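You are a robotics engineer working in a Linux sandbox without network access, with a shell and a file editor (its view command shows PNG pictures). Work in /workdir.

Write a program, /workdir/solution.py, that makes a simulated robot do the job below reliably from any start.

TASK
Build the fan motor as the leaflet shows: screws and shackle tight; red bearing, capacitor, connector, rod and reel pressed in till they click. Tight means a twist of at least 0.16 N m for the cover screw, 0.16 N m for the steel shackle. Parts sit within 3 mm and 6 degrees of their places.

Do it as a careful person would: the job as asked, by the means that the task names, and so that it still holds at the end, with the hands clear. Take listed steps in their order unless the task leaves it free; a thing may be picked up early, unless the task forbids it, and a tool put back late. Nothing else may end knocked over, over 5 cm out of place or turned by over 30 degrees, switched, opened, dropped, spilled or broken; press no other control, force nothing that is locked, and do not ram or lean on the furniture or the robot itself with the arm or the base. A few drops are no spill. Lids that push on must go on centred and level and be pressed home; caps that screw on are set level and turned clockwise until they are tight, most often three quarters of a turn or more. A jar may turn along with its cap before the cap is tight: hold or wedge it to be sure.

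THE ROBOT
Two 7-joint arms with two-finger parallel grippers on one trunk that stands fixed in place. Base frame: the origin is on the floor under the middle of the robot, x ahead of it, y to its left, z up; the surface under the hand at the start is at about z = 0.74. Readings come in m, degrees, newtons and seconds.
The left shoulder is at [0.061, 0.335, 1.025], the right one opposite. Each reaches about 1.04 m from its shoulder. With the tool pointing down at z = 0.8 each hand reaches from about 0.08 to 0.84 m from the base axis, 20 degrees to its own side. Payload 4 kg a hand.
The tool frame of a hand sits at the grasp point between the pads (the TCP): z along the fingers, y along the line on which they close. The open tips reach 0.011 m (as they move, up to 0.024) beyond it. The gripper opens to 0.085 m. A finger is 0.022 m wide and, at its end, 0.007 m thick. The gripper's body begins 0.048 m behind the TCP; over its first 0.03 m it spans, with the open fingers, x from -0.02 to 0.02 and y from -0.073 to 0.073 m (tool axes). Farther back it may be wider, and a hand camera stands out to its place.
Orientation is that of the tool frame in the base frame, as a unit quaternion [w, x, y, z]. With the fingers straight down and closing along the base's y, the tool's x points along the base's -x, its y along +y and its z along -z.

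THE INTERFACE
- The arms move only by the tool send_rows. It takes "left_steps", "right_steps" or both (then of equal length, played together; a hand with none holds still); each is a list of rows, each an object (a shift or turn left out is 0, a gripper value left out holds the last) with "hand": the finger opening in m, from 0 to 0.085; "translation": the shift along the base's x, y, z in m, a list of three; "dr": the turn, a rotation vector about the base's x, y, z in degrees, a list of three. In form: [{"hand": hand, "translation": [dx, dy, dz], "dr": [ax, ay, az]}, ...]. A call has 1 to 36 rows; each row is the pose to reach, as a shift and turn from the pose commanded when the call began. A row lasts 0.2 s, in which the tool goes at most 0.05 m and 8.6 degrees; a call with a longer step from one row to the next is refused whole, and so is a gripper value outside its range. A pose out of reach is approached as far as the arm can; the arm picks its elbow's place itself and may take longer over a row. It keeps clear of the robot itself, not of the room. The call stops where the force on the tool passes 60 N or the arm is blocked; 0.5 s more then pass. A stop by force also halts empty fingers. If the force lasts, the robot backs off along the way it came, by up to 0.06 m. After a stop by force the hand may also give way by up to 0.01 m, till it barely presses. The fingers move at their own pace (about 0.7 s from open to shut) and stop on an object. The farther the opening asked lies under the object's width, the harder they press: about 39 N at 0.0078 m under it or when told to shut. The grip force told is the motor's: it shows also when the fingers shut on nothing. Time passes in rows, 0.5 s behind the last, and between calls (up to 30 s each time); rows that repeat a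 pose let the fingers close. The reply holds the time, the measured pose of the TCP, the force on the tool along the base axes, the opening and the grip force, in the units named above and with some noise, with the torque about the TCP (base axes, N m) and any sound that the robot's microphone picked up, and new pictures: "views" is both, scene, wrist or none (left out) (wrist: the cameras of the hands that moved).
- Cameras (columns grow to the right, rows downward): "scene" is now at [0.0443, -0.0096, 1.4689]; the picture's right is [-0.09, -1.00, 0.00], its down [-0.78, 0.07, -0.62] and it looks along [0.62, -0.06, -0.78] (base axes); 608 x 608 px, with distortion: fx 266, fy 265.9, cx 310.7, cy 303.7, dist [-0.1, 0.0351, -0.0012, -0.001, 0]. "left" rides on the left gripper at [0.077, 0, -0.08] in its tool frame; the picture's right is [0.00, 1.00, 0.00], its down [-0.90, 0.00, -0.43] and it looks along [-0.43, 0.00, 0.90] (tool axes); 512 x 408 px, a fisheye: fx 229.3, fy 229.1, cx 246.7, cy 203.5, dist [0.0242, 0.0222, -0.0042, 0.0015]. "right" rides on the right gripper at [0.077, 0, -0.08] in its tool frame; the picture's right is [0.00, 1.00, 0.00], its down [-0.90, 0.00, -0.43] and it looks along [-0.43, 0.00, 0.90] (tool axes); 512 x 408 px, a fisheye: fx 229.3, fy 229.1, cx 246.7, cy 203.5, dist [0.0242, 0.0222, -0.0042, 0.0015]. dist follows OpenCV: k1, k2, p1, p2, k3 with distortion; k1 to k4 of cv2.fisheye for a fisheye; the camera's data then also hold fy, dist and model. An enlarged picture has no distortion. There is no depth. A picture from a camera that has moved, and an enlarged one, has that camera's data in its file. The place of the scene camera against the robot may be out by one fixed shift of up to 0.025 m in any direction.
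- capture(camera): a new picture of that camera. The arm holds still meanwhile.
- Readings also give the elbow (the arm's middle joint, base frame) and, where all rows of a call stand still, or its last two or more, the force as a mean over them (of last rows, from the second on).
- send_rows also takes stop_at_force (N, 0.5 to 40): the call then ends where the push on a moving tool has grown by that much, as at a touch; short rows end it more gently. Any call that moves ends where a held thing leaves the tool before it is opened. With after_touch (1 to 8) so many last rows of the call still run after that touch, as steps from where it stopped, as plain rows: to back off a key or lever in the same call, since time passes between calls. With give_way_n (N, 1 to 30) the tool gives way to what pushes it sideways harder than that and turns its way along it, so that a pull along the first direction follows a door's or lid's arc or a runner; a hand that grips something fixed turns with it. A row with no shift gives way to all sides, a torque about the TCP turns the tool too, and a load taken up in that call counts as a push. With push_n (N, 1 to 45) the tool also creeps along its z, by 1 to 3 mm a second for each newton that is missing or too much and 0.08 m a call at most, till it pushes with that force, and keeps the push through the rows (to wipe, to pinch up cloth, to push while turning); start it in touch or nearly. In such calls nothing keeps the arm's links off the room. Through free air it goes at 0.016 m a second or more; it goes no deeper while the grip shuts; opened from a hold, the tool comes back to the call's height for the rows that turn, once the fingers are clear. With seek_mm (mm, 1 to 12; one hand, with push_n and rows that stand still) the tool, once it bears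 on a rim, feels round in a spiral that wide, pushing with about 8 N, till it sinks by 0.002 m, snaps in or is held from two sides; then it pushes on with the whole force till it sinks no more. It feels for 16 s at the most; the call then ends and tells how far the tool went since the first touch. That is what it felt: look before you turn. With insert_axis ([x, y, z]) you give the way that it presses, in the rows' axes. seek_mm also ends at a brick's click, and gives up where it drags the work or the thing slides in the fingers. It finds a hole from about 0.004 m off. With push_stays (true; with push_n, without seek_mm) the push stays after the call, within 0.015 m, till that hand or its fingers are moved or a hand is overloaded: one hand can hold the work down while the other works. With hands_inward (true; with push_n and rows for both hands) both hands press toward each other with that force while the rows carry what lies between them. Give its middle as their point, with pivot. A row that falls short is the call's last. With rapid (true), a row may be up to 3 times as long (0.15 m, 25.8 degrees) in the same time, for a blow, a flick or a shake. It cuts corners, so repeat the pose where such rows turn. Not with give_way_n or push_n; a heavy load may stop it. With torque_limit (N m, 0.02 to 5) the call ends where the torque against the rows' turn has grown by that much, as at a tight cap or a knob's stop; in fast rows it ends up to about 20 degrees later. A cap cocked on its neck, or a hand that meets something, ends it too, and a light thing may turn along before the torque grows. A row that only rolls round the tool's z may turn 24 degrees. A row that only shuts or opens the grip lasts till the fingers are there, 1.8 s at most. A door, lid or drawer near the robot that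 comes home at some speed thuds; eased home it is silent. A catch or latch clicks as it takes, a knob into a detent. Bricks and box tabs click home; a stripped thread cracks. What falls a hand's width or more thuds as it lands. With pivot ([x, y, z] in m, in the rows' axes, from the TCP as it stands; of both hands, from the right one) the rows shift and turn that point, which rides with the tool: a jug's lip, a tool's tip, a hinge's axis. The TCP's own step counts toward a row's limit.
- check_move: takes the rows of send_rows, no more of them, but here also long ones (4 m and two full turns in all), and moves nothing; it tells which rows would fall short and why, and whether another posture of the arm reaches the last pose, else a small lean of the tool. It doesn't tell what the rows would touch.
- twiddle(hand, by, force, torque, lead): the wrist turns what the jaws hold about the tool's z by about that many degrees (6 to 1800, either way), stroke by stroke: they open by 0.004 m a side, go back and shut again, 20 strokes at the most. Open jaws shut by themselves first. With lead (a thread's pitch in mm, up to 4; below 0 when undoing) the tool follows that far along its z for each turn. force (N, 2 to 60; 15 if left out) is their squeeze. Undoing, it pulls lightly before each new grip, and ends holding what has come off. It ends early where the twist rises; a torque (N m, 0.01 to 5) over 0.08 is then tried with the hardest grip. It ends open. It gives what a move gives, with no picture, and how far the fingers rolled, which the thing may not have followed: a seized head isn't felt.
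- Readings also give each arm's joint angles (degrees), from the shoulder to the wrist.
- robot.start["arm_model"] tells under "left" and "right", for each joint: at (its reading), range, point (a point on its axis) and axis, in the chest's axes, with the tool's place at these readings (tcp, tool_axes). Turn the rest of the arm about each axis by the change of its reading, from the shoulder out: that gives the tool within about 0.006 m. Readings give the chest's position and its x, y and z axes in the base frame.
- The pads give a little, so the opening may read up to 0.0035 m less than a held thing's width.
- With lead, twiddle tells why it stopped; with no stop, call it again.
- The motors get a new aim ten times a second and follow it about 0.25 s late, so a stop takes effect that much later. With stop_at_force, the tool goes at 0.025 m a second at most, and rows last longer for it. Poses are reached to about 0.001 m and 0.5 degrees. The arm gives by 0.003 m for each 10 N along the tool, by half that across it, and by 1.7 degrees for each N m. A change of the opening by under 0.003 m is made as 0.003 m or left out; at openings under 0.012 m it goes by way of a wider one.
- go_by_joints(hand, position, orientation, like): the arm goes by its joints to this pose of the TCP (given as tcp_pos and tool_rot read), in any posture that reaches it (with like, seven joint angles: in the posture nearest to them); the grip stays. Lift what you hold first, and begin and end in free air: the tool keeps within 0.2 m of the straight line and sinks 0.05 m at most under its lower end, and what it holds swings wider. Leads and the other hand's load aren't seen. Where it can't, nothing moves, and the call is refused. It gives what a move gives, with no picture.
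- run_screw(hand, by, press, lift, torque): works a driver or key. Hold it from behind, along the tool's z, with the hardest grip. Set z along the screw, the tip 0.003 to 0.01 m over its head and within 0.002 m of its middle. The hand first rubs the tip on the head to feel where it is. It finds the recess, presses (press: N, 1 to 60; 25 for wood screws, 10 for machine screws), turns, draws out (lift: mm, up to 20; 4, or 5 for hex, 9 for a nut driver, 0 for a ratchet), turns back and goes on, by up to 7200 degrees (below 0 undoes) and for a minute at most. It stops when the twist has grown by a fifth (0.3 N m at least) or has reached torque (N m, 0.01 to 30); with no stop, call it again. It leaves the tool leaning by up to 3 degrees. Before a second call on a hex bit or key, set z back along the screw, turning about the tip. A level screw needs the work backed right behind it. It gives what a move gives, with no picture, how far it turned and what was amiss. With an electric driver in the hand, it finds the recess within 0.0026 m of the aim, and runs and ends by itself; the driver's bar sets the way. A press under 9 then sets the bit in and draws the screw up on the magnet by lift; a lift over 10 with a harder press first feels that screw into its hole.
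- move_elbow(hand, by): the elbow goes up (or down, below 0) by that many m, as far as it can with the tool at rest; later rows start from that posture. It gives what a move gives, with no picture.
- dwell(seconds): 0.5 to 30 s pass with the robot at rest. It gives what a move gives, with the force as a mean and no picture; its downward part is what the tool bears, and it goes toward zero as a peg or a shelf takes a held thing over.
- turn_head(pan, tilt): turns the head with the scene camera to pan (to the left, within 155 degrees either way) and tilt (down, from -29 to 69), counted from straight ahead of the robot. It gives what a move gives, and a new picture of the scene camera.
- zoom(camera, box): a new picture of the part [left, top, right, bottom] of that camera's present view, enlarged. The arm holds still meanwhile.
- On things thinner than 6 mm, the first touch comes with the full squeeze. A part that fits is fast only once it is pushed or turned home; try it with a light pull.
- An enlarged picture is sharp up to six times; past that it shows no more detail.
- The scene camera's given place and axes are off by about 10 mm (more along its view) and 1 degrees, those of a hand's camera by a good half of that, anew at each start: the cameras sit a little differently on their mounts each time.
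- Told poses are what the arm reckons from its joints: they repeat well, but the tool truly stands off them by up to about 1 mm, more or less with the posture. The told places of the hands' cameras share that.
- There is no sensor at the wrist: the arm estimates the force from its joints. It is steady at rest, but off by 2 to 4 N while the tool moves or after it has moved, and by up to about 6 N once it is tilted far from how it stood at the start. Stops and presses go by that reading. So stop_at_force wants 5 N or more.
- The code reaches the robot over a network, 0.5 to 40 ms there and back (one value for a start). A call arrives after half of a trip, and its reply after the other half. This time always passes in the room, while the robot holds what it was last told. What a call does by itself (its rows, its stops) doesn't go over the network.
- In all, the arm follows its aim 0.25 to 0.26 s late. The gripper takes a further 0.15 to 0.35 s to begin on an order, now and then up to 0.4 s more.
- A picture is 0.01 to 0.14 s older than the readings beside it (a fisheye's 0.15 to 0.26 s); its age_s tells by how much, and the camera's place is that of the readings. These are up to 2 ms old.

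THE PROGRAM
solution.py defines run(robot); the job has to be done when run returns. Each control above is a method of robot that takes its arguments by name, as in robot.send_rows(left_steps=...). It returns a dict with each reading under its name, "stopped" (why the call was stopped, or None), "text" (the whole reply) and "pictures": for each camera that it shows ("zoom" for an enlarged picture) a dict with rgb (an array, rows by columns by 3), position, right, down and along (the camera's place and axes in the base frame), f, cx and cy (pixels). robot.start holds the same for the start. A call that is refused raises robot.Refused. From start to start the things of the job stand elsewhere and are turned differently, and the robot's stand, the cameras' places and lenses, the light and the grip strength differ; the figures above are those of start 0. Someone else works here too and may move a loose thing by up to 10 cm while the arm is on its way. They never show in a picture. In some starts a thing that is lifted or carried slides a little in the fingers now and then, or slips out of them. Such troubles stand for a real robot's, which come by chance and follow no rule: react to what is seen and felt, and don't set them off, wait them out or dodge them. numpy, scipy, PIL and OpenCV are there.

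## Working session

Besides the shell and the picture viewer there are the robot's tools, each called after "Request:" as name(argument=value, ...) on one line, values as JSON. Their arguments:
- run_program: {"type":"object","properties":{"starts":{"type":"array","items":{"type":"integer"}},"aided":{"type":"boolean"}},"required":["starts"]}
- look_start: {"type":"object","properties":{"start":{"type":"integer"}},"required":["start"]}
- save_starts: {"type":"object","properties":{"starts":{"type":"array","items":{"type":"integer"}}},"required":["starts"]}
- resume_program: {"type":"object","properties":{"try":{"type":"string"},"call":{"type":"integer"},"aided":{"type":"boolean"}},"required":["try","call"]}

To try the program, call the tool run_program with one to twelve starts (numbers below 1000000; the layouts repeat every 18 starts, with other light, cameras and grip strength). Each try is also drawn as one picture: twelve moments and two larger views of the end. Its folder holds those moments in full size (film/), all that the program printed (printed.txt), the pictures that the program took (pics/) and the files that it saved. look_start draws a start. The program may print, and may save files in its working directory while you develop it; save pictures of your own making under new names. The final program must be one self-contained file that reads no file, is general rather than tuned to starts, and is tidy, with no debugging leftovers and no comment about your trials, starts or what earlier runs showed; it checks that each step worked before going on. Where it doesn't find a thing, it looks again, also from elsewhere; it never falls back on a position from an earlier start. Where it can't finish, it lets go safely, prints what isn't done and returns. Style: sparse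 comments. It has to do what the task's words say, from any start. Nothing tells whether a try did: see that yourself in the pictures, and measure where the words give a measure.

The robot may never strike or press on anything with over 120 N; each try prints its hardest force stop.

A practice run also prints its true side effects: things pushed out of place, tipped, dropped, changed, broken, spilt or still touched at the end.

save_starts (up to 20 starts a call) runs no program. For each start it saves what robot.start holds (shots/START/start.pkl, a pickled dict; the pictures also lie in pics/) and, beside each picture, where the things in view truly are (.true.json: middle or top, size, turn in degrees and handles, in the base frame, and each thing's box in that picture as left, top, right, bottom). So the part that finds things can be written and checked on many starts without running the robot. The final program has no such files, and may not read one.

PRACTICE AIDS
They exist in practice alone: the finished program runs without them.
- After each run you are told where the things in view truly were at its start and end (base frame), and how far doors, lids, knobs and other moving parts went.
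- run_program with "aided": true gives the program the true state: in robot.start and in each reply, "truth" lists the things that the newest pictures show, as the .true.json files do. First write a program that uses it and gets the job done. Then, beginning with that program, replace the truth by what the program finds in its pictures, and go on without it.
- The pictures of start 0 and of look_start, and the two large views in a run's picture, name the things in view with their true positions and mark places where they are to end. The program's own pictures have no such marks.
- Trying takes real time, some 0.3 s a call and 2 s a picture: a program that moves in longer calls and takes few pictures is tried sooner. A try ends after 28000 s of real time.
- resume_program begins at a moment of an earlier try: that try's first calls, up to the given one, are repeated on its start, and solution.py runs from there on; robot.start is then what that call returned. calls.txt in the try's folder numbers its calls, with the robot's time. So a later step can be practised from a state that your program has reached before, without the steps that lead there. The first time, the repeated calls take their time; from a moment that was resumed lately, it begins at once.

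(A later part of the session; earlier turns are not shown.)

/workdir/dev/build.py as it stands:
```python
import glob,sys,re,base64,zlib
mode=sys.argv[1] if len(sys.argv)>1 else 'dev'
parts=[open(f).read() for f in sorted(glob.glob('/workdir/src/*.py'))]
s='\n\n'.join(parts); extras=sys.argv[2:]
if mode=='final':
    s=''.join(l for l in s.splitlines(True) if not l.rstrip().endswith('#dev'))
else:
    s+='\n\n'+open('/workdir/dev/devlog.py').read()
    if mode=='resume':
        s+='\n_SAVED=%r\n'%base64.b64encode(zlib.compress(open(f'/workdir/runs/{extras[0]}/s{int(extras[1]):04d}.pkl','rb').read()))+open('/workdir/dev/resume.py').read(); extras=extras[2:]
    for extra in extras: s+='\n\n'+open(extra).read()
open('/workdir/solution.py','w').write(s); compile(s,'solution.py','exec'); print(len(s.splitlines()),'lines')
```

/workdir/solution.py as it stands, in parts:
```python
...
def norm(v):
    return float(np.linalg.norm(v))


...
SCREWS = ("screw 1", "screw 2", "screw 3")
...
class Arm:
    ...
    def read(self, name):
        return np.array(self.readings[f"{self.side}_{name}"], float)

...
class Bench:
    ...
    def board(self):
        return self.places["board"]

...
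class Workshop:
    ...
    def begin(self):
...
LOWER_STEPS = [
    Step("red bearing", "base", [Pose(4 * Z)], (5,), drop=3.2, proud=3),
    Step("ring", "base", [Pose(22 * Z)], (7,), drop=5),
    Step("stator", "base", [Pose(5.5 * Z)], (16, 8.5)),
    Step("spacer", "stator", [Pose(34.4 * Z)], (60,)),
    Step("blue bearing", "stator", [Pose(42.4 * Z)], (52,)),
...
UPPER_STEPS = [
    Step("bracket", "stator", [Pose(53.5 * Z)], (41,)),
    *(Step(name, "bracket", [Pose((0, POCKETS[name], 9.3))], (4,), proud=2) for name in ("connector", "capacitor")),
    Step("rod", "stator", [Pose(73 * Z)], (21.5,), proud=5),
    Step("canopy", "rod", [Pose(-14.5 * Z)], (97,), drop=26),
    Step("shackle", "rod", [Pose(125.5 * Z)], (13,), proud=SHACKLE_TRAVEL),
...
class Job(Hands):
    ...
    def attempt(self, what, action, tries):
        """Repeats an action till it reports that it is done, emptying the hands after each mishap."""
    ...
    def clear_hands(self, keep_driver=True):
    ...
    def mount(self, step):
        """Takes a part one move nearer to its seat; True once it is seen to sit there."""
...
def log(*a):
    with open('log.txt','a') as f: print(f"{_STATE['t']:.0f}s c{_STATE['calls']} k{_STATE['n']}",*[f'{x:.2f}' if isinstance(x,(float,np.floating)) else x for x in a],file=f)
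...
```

```bash
cd /workdir; cat src/h_look.py; ls runs | tail -5; ls runs/032_start3 | head -5; python3 -c "import pyflakes" 
```

```text
# ---------------------------------------------------------------- looking round

def board_in_scene(picture):
    """About where the middle of the green board is, from the scene camera."""
    view = View(picture)
    grid = np.mgrid[100:1000:4, -800:800:4, 750:751].transpose(1, 2, 3, 0)[:, :, 0].astype(float)
    pixels = cv2.projectPoints(view.camera.inv()(grid).reshape(-1, 1, 3), np.zeros(3), np.zeros(3), lens_matrix(picture),
                               np.array(picture["dist"], float))[0].reshape(*grid.shape[:2], 2)
    red, green, blue = np.log(cv2.remap(view.rgb, pixels.astype(np.float32), None, cv2.INTER_LINEAR) + 10.0).transpose(2, 0, 1)
    greenish = np.clip((green - red) * 4, 0, 1) * np.clip((green - blue) * 8 + 0.5, 0, 1)
    inner, outer = (cv2.boxFilter(greenish, -1, size, normalize=False, borderType=cv2.BORDER_CONSTANT)
                    for size in ((195, 80), (215, 100)))
    return Pose(grid[np.unravel_index((2 * inner - outer).argmax(), inner.shape)])


class Workshop:
    """Both arms, and what they know of the bench."""

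    def __init__(self, robot):
        readings = dict(robot.start)
        self.arms = [Arm(robot, side, readings) for side in ("left", "right")]
        self.mounted, self.searches = ["base"], Counter()
        self.bench = self.finder = self.places = None

    def other(self, arm):
        return self.arms[arm is self.arms[0]]

    def arm_for(self, point):
        """The arm on a point's side; near the middle, the one that is at work."""
        divide = 0.4 * self.bench.board.p[1] - sum(90 * arm.sign for arm in self.arms if not arm.parked)
        return self.arms[int(point[1] < divide)]

    def travel(self, arm, goal, width=None):
        arm.unflip()
        load = [arm.load.pose(SHAPES[arm.load.name].skin)] if arm.load else []
        rise, *rest = path(arm, self.bench.relief(), arm.aim, goal, load)
        if width is not None and rise.p[2] > arm.aim.p[2] + 10:
            arm.move(rise)
        arm.move(rise, *rest, width=width, step=35 if arm.load else 45)

    def park(self, arm):
        if not arm.parked:
            self.travel(arm, arm.park)

    def make_ready(self, arm):
        self.park(self.other(arm))
        arm.unflip()

    def begin(self):
        for arm in self.arms:
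            arm.move(arm.pose.at_height(arm.park.p[2]), arm.park)
        scene = self.arms[0].call("capture", camera="scene")["pictures"]["scene"]
        base = board_in_scene(scene) @ BASE_ON_BOARD
        first = self.calibrate(self.arms[0], base)
        second = self.calibrate(self.arms[1], first)
        base = Pose((first.p + second.p) / 2, turn(Z, (first.yaw + second.yaw) / 2))
        for arm, wall in zip(self.arms, ROOM):
            arm.room = arm.sign * (base.p[1] + wall) - 130
        self.bench = Bench(base @ BASE_ON_BOARD.inv())
        self.finder, self.places = Finder(self.bench), self.bench.places
        self.places["base"] = base
        self.find_leaflet(scene)
        views = self.survey(0)
        self.places["board"] = refine(views, SHAPES["board"], self.bench.board, 5, (1e4, 1e4, 0, 0, 0, 1e4))
        self.bench.find_backdrop(views)
        self.find_all(views)

    def calibrate(self, arm, base):
        """Finds how a hand's camera sits, from views all round the lower cover."""
        shape, views = SHAPES["base"], []
        ahead = bearing_of(base.p - arm.shoulder) + 180
        for roll, height, lean in ((0, 290, 0), (-110, 220, 22), (-110, 108, 0), (0, 108, 0), (110, 108, 0), (110, 220, 22)):
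            R = tool_turn(ahead + roll) @ turn(Y, lean)
            goal = arm.seeing(base(shape.middle) - R @ arm.camera.R[:, 2] * height, R) if lean else Pose(base(height * Z), R)
            arm.move(goal, goal, width=85)
            views.append(arm.view(base(shape.middle), 105 if views else 170))
            if len(views) == 1:
                base = sweep(views[0], shape, [base], 70, 2)[0][1]
        base, arm.mount = calibrate(views, shape, base)
        if support(views, shape, base) < 0.3:
            raise Trouble("the lower cover is not to be seen")
        arm.tint = np.median(views[0].sample(views[0].tones(), base(np.c_[circle_of(360, 110), np.zeros(360)])[None])[0], 0)
        log("calibrated", arm.side, base.p, base.yaw, support(views, shape, base))  #dev
        level = Pose(arm.aim.p, tool_turn(tool_yaw(arm.aim.R)))
        arm.move(level.at_height(base.p[2] + 250), level.at_height(1050), arm.park)
        return base

    def find_leaflet(self, scene):
        """The scene camera's place is known only roughly, so the leaflet is measured against the board."""
        board, shape = self.bench.board, SHAPES["leaflet"]
        box_ = window(scene, View(scene).camera.inv()(board((130, 0, 60))), 400)
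        view = View(self.arms[0].call("zoom", camera="scene", box=box_)["pictures"]["zoom"])
        seen = sweep(view, SHAPES["board"], [board @ Pose(dz * Z) for dz in range(-40, 41, 10)], 70, 3)[0][1]
        seen = refine([view], SHAPES["board"], seen, 10, (0.1, 0.1, 0, 0, 0, 0))
        guesses = [seen @ Pose((228, 0, -12), turn(Z, yaw)) for yaw in range(-18, 19, 3)]
        brightness = view.tones()[..., 2]
        view.votes = np.where(brightness > np.percentile(brightness, 70), 0.3, -0.3).astype(np.float32)
        found = refine([view], shape, sweep(view, shape, guesses, 120, 3)[0][1], 8, (1e3, 1e3, 0, 0, 0, 1e3), seen.R)
        self.places["leaflet"] = board @ seen.inv() @ found
        log("leaflet", self.places["leaflet"].p - board.p, self.places["leaflet"].yaw, support([view], shape, found, 2))  #dev
        keep("leaflet", view, [("board", seen), ("leaflet", found)])  #dev

    def standpoints(self, arm, point, distance, slopes, dislike=lambda eyes: 0):
        """Poses with the fingers down from which the camera sees a point at these angles from the vertical."""
        ground, options = self.bench.relief(), []
        for yaw, farther in itertools.product(range(0, 360, 30), (1, 1.2, 1.45, 1.8)):
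            R = tool_turn(yaw)
            eyes = [point + distance * farther * turn(R[:, 1], -slope) @ Z for slope in slopes]
            poses = [arm.seeing(eye, R) for eye in eyes]
            turns, places = np.array([R] * len(poses)), np.array([pose.p for pose in poses])
            cost = arm.strain(turns, places).mean() + 3 * farther + abs(wrap(yaw - tool_yaw(arm.aim.R))) / 300
            if np.isfinite(cost) and clearance(ground, turns, places, 85, 0, slack=12).min() > 15:
                options.append((cost + dislike(eyes), poses))
        for _, poses in sorted(options, key=lambda option: option[0])[:6]:
            if arm.reaches(path(arm, ground, arm.aim, poses[0]) + poses[1:]):
                return poses
        raise Trouble("there is no standpoint for the camera")

    def overview(self, arm, point):
        self.make_ready(arm)
        self.travel(arm, self.standpoints(arm, point, 300, (4,))[0], 85)
        views = [arm.view(point, radius) for radius in (135, 240)]
        [keep("over", v, [], places=self.places, floor=self.bench.backdrop) for v in views]  #dev
        return views

    def survey(self, round_):
        """Pictures of the whole table from above; each round takes other standpoints."""
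        views, columns = [], ((0, 210, 420), (105, 315, 500))[round_ % 2]
        rows = ((-105, 100), (-160, 0, 130))[round_ % 2]
        for arm in self.arms:
            for i, y in enumerate(columns[::-1]):
                for x in rows[::1 if i % 2 else -1]:
                    if y or (x > 0) == (arm.sign > 0):
                        with contextlib.suppress(Trouble):
                            views += self.overview(arm, self.bench.board((x, arm.sign * y, 0)))
        return views

    def loose(self):
        held = [arm.load.name for arm in self.arms if arm.load]
        return [name for name in LOOKS if name not in self.mounted + held]

    def find_all(self, views):
        for name in self.loose():
            self.places.pop(name, None)
        for name in self.loose():
            score = self.finder.find(views, name)
            log("found", name, score, *told(self, name))  #dev

    def study(self, name, seats, host):
        """Looks closely at a thing, from above and aslant; False if it is not where it was."""
        shape, pose = SHAPES[name], self.places[name]
        point, others = pose(shape.middle), np.concatenate(self.bench.triangles(name))
        seat = next((seat for seat in seats if norm(seat(shape.middle) - point) < 10), None)
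        first = self.arm_for(point)

        def dislike(eyes):
            covered = np.mean([hidden(pose(shape.skin[::6]), eye, others).mean() for eye in eyes])
            return 12 * covered - 3 * (name in DOTS) * abs(unit(eyes[1] - point) @ pose.R[:, 2])

        for arm in (first, self.other(first)):
            with contextlib.suppress(Trouble):
                self.make_ready(arm)
                views = []
                for standpoint in self.standpoints(arm, point, max(175, 130 + shape.radius), (5, 35), dislike):
                    self.travel(arm, standpoint, 85)
                    views.append(arm.view(point, shape.radius + 30))
                found = self.finder.study(views, name, seat, host)
                log("study", name, found, *told(self, name))  #dev
                [keep("study", v, [(name, self.places[name])], name=name, places=self.places, before=pose) for v in views]  #dev
                return found
        return False

    def locate(self, name, seats=(), host=None):
        """Finds a thing: where it was, then round about, then anywhere."""
        if name in self.places and self.study(name, seats, host):
            return
        last, middle = self.places.pop(name, None), SHAPES[name].middle
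        for round_ in range(last is None, 4):
            if round_:
                self.searches[name] += 1
                if self.searches[name] > 6:
                    break
                views = self.survey(self.searches[name])
                self.find_all(views)
            else:
                point = np.r_[last(middle)[:2], self.bench.board.p[2]]
                views = self.overview(self.arm_for(point), point)
            mistaken = []
            for least, by_all in ((LIKELY, True), (LIKELY, False), (0.18, True), (0.18, True), (0.18, False)):
                score = self.finder.find(views, name, least, by_all, mistaken)
                log("sought", name, round_, least, by_all, score, *told(self, name))  #dev
                if name in self.places:
                    if self.study(name, seats, host):
                        return
                    mistaken.append(self.places.pop(name)(middle))
        raise Trouble(f"the {name} is nowhere to be seen")

    def sight(self, arm, name, point, radius):
        """A picture in which everything but one thing counts as being in the way."""
        load = [(arm.pose @ arm.load.pose)(SHAPES[arm.load.name].triangles)] if arm.load and arm.load.name != name else []
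        return arm.view(point, radius).around(point, 2 * radius, self.bench.triangles(name) + load)

    def move_motor(self, change):
        self.places.update({name: change @ self.places[name] for name in self.mounted})

    def measure_motor(self, arm):
        anchor = "cover" if "cover" in self.mounted else "base"
        shape, before = SHAPES[anchor], self.places[anchor]
        view = self.sight(arm, anchor, before(shape.middle), 100)
        found = fit_level([view], shape, before)
        log("  motor", found.p - before.p, found.yaw - before.yaw, support([view], shape, found))  #dev
        keep("motor", view, [(anchor, found)], before=before)  #dev
        self.move_motor(found @ before.inv())

    def measure(self, arm, name, point, radius):
        """Measures a mounted part closely round a point."""
        view, before = self.sight(arm, name, point, radius), self.places[name]
        spin = 0.01 if name in ("bracket", "shackle") else 1e3
        found = refine([view], SHAPES[name], before, 2.2, (1e3, 1e3, spin, 0.05, 0.05, 100))
        log("  host", name, found.p - before.p, found.yaw, support([view], SHAPES[name], found))  #dev
        keep("host", view, [(name, found)], before=before)  #dev
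        if name == "cover":
            self.move_motor(Pose(found.p - before.p))
        else:
            self.places[name] = found
032_start2
032_start3
032_start4
032_start7
032_start8
calls.txt
film
film.png
k001.pkl
k002.pklTraceback (most recent call last):
  File "<string>", line 1, in <module>
    import pyflakes
ModuleNotFoundError: No module named 'pyflakes'
```

```bash
cd /workdir; cat > dev/x_split.py <<'EOF'
_CAP=62*60
_UPPER=[(469,-90),(419,10),(519,10),(619,-40),(469,-40),(419,110)]
def _fit(self,steps):
    for step in steps:
        if step.name not in self.mounted and step.host in self.mounted:
            try: self.attempt(f"fitting the {step.name}", lambda: self.mount(step), 9)
            except Trouble as t: log('GAVE UP',t); print('GAVE UP',t)
def _build(self):
    self.begin()
    upper=any(norm(self.bench.board.p[:2]-c)<20 for c in _UPPER)
    log('MODE upper',upper)
    _fit(self,LOWER_STEPS[:6] if upper else LOWER_STEPS)
    if not upper:
        self.untight=[n for n in SCREWS if n in self.mounted]
        try: self.attempt("tightening the screws", self.drive_screws, 4)
        except Trouble as t: log('GAVE UP',t); print('GAVE UP',t)
        if self.driver_plan:
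            try: self.attempt("laying the screwdriver back", self.stow_driver, 5)
            except Trouble as t: log('GAVE UP',t); print('GAVE UP',t); self.clear_hands(False)
    _fit(self,UPPER_STEPS)
Job.build=_build
EOF
python3 dev/build.py dev dev/x_split.py
cat > dev/lint.py <<'EOF'
import ast,builtins,sys,symtable
src=open('/workdir/solution.py').read()
top=symtable.symtable(src,'s','exec'); G={s.get_name() for s in top.get_symbols() if s.is_assigned() or s.is_imported() or s.is_namespace()}|set(dir(builtins))
used=set()
def walk(t):
    for s in t.get_symbols():
        if s.is_global() and s.is_referenced():
            used.add(s.get_name())
            if s.get_name() not in G: print('UNDEFINED',s.get_name(),t.get_name(),t.get_lineno())
        if t.get_type()=='function' and s.is_local() and s.is_assigned() and not s.is_referenced() and s.get_name()!='_' and not any(s.get_name() in [x.get_name() for x in c.get_symbols()] for c in t.get_children()): print('unused local',s.get_name(),t.get_name())
    for c in t.get_children(): walk(c)
walk(top)
print('unused globals',sorted(G-set(dir(builtins))-used))
tree=ast.parse(src); attrs={n.attr for n in ast.walk(tree) if isinstance(n,ast.Attribute)}
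print('unused methods',[f.name for c in tree.body if isinstance(c,ast.ClassDef) for f in c.body if isinstance(f,ast.FunctionDef) and f.name not in attrs and not f.name.startswith('__')])
defs={f.name for f in ast.walk(tree) if isinstance(f,ast.FunctionDef)}|{n.attr for n in ast.walk(tree) if isinstance(n,ast.Attribute) and isinstance(n.ctx,ast.Store)}
print('unknown self attrs',{n.attr for n in ast.walk(tree) if isinstance(n,ast.Attribute) and isinstance(n.value,ast.Name) and n.value.id in('self','arm','holder','giver','taker') and n.attr not in defs})
EOF
python3 dev/lint.py; python3 -c "import solution"
```

```text
2377 lines
unused local ear ears
unused local tones mask
unused local tone slope
unused local grain slope
unused local k genexpr
unused local yaw between
unused local hand rows
unused local grid find_backdrop
unused local y genexpr
unused local tilting fit_seated
unused local others host_error
unused local others study
unused local middle __init__
unused local readings __init__
unused local held loose
unused local firm fit_held
unused local top press
unused local names log_call
unused globals ['_START', 'by']
unused methods []
unknown self attrs set()
```

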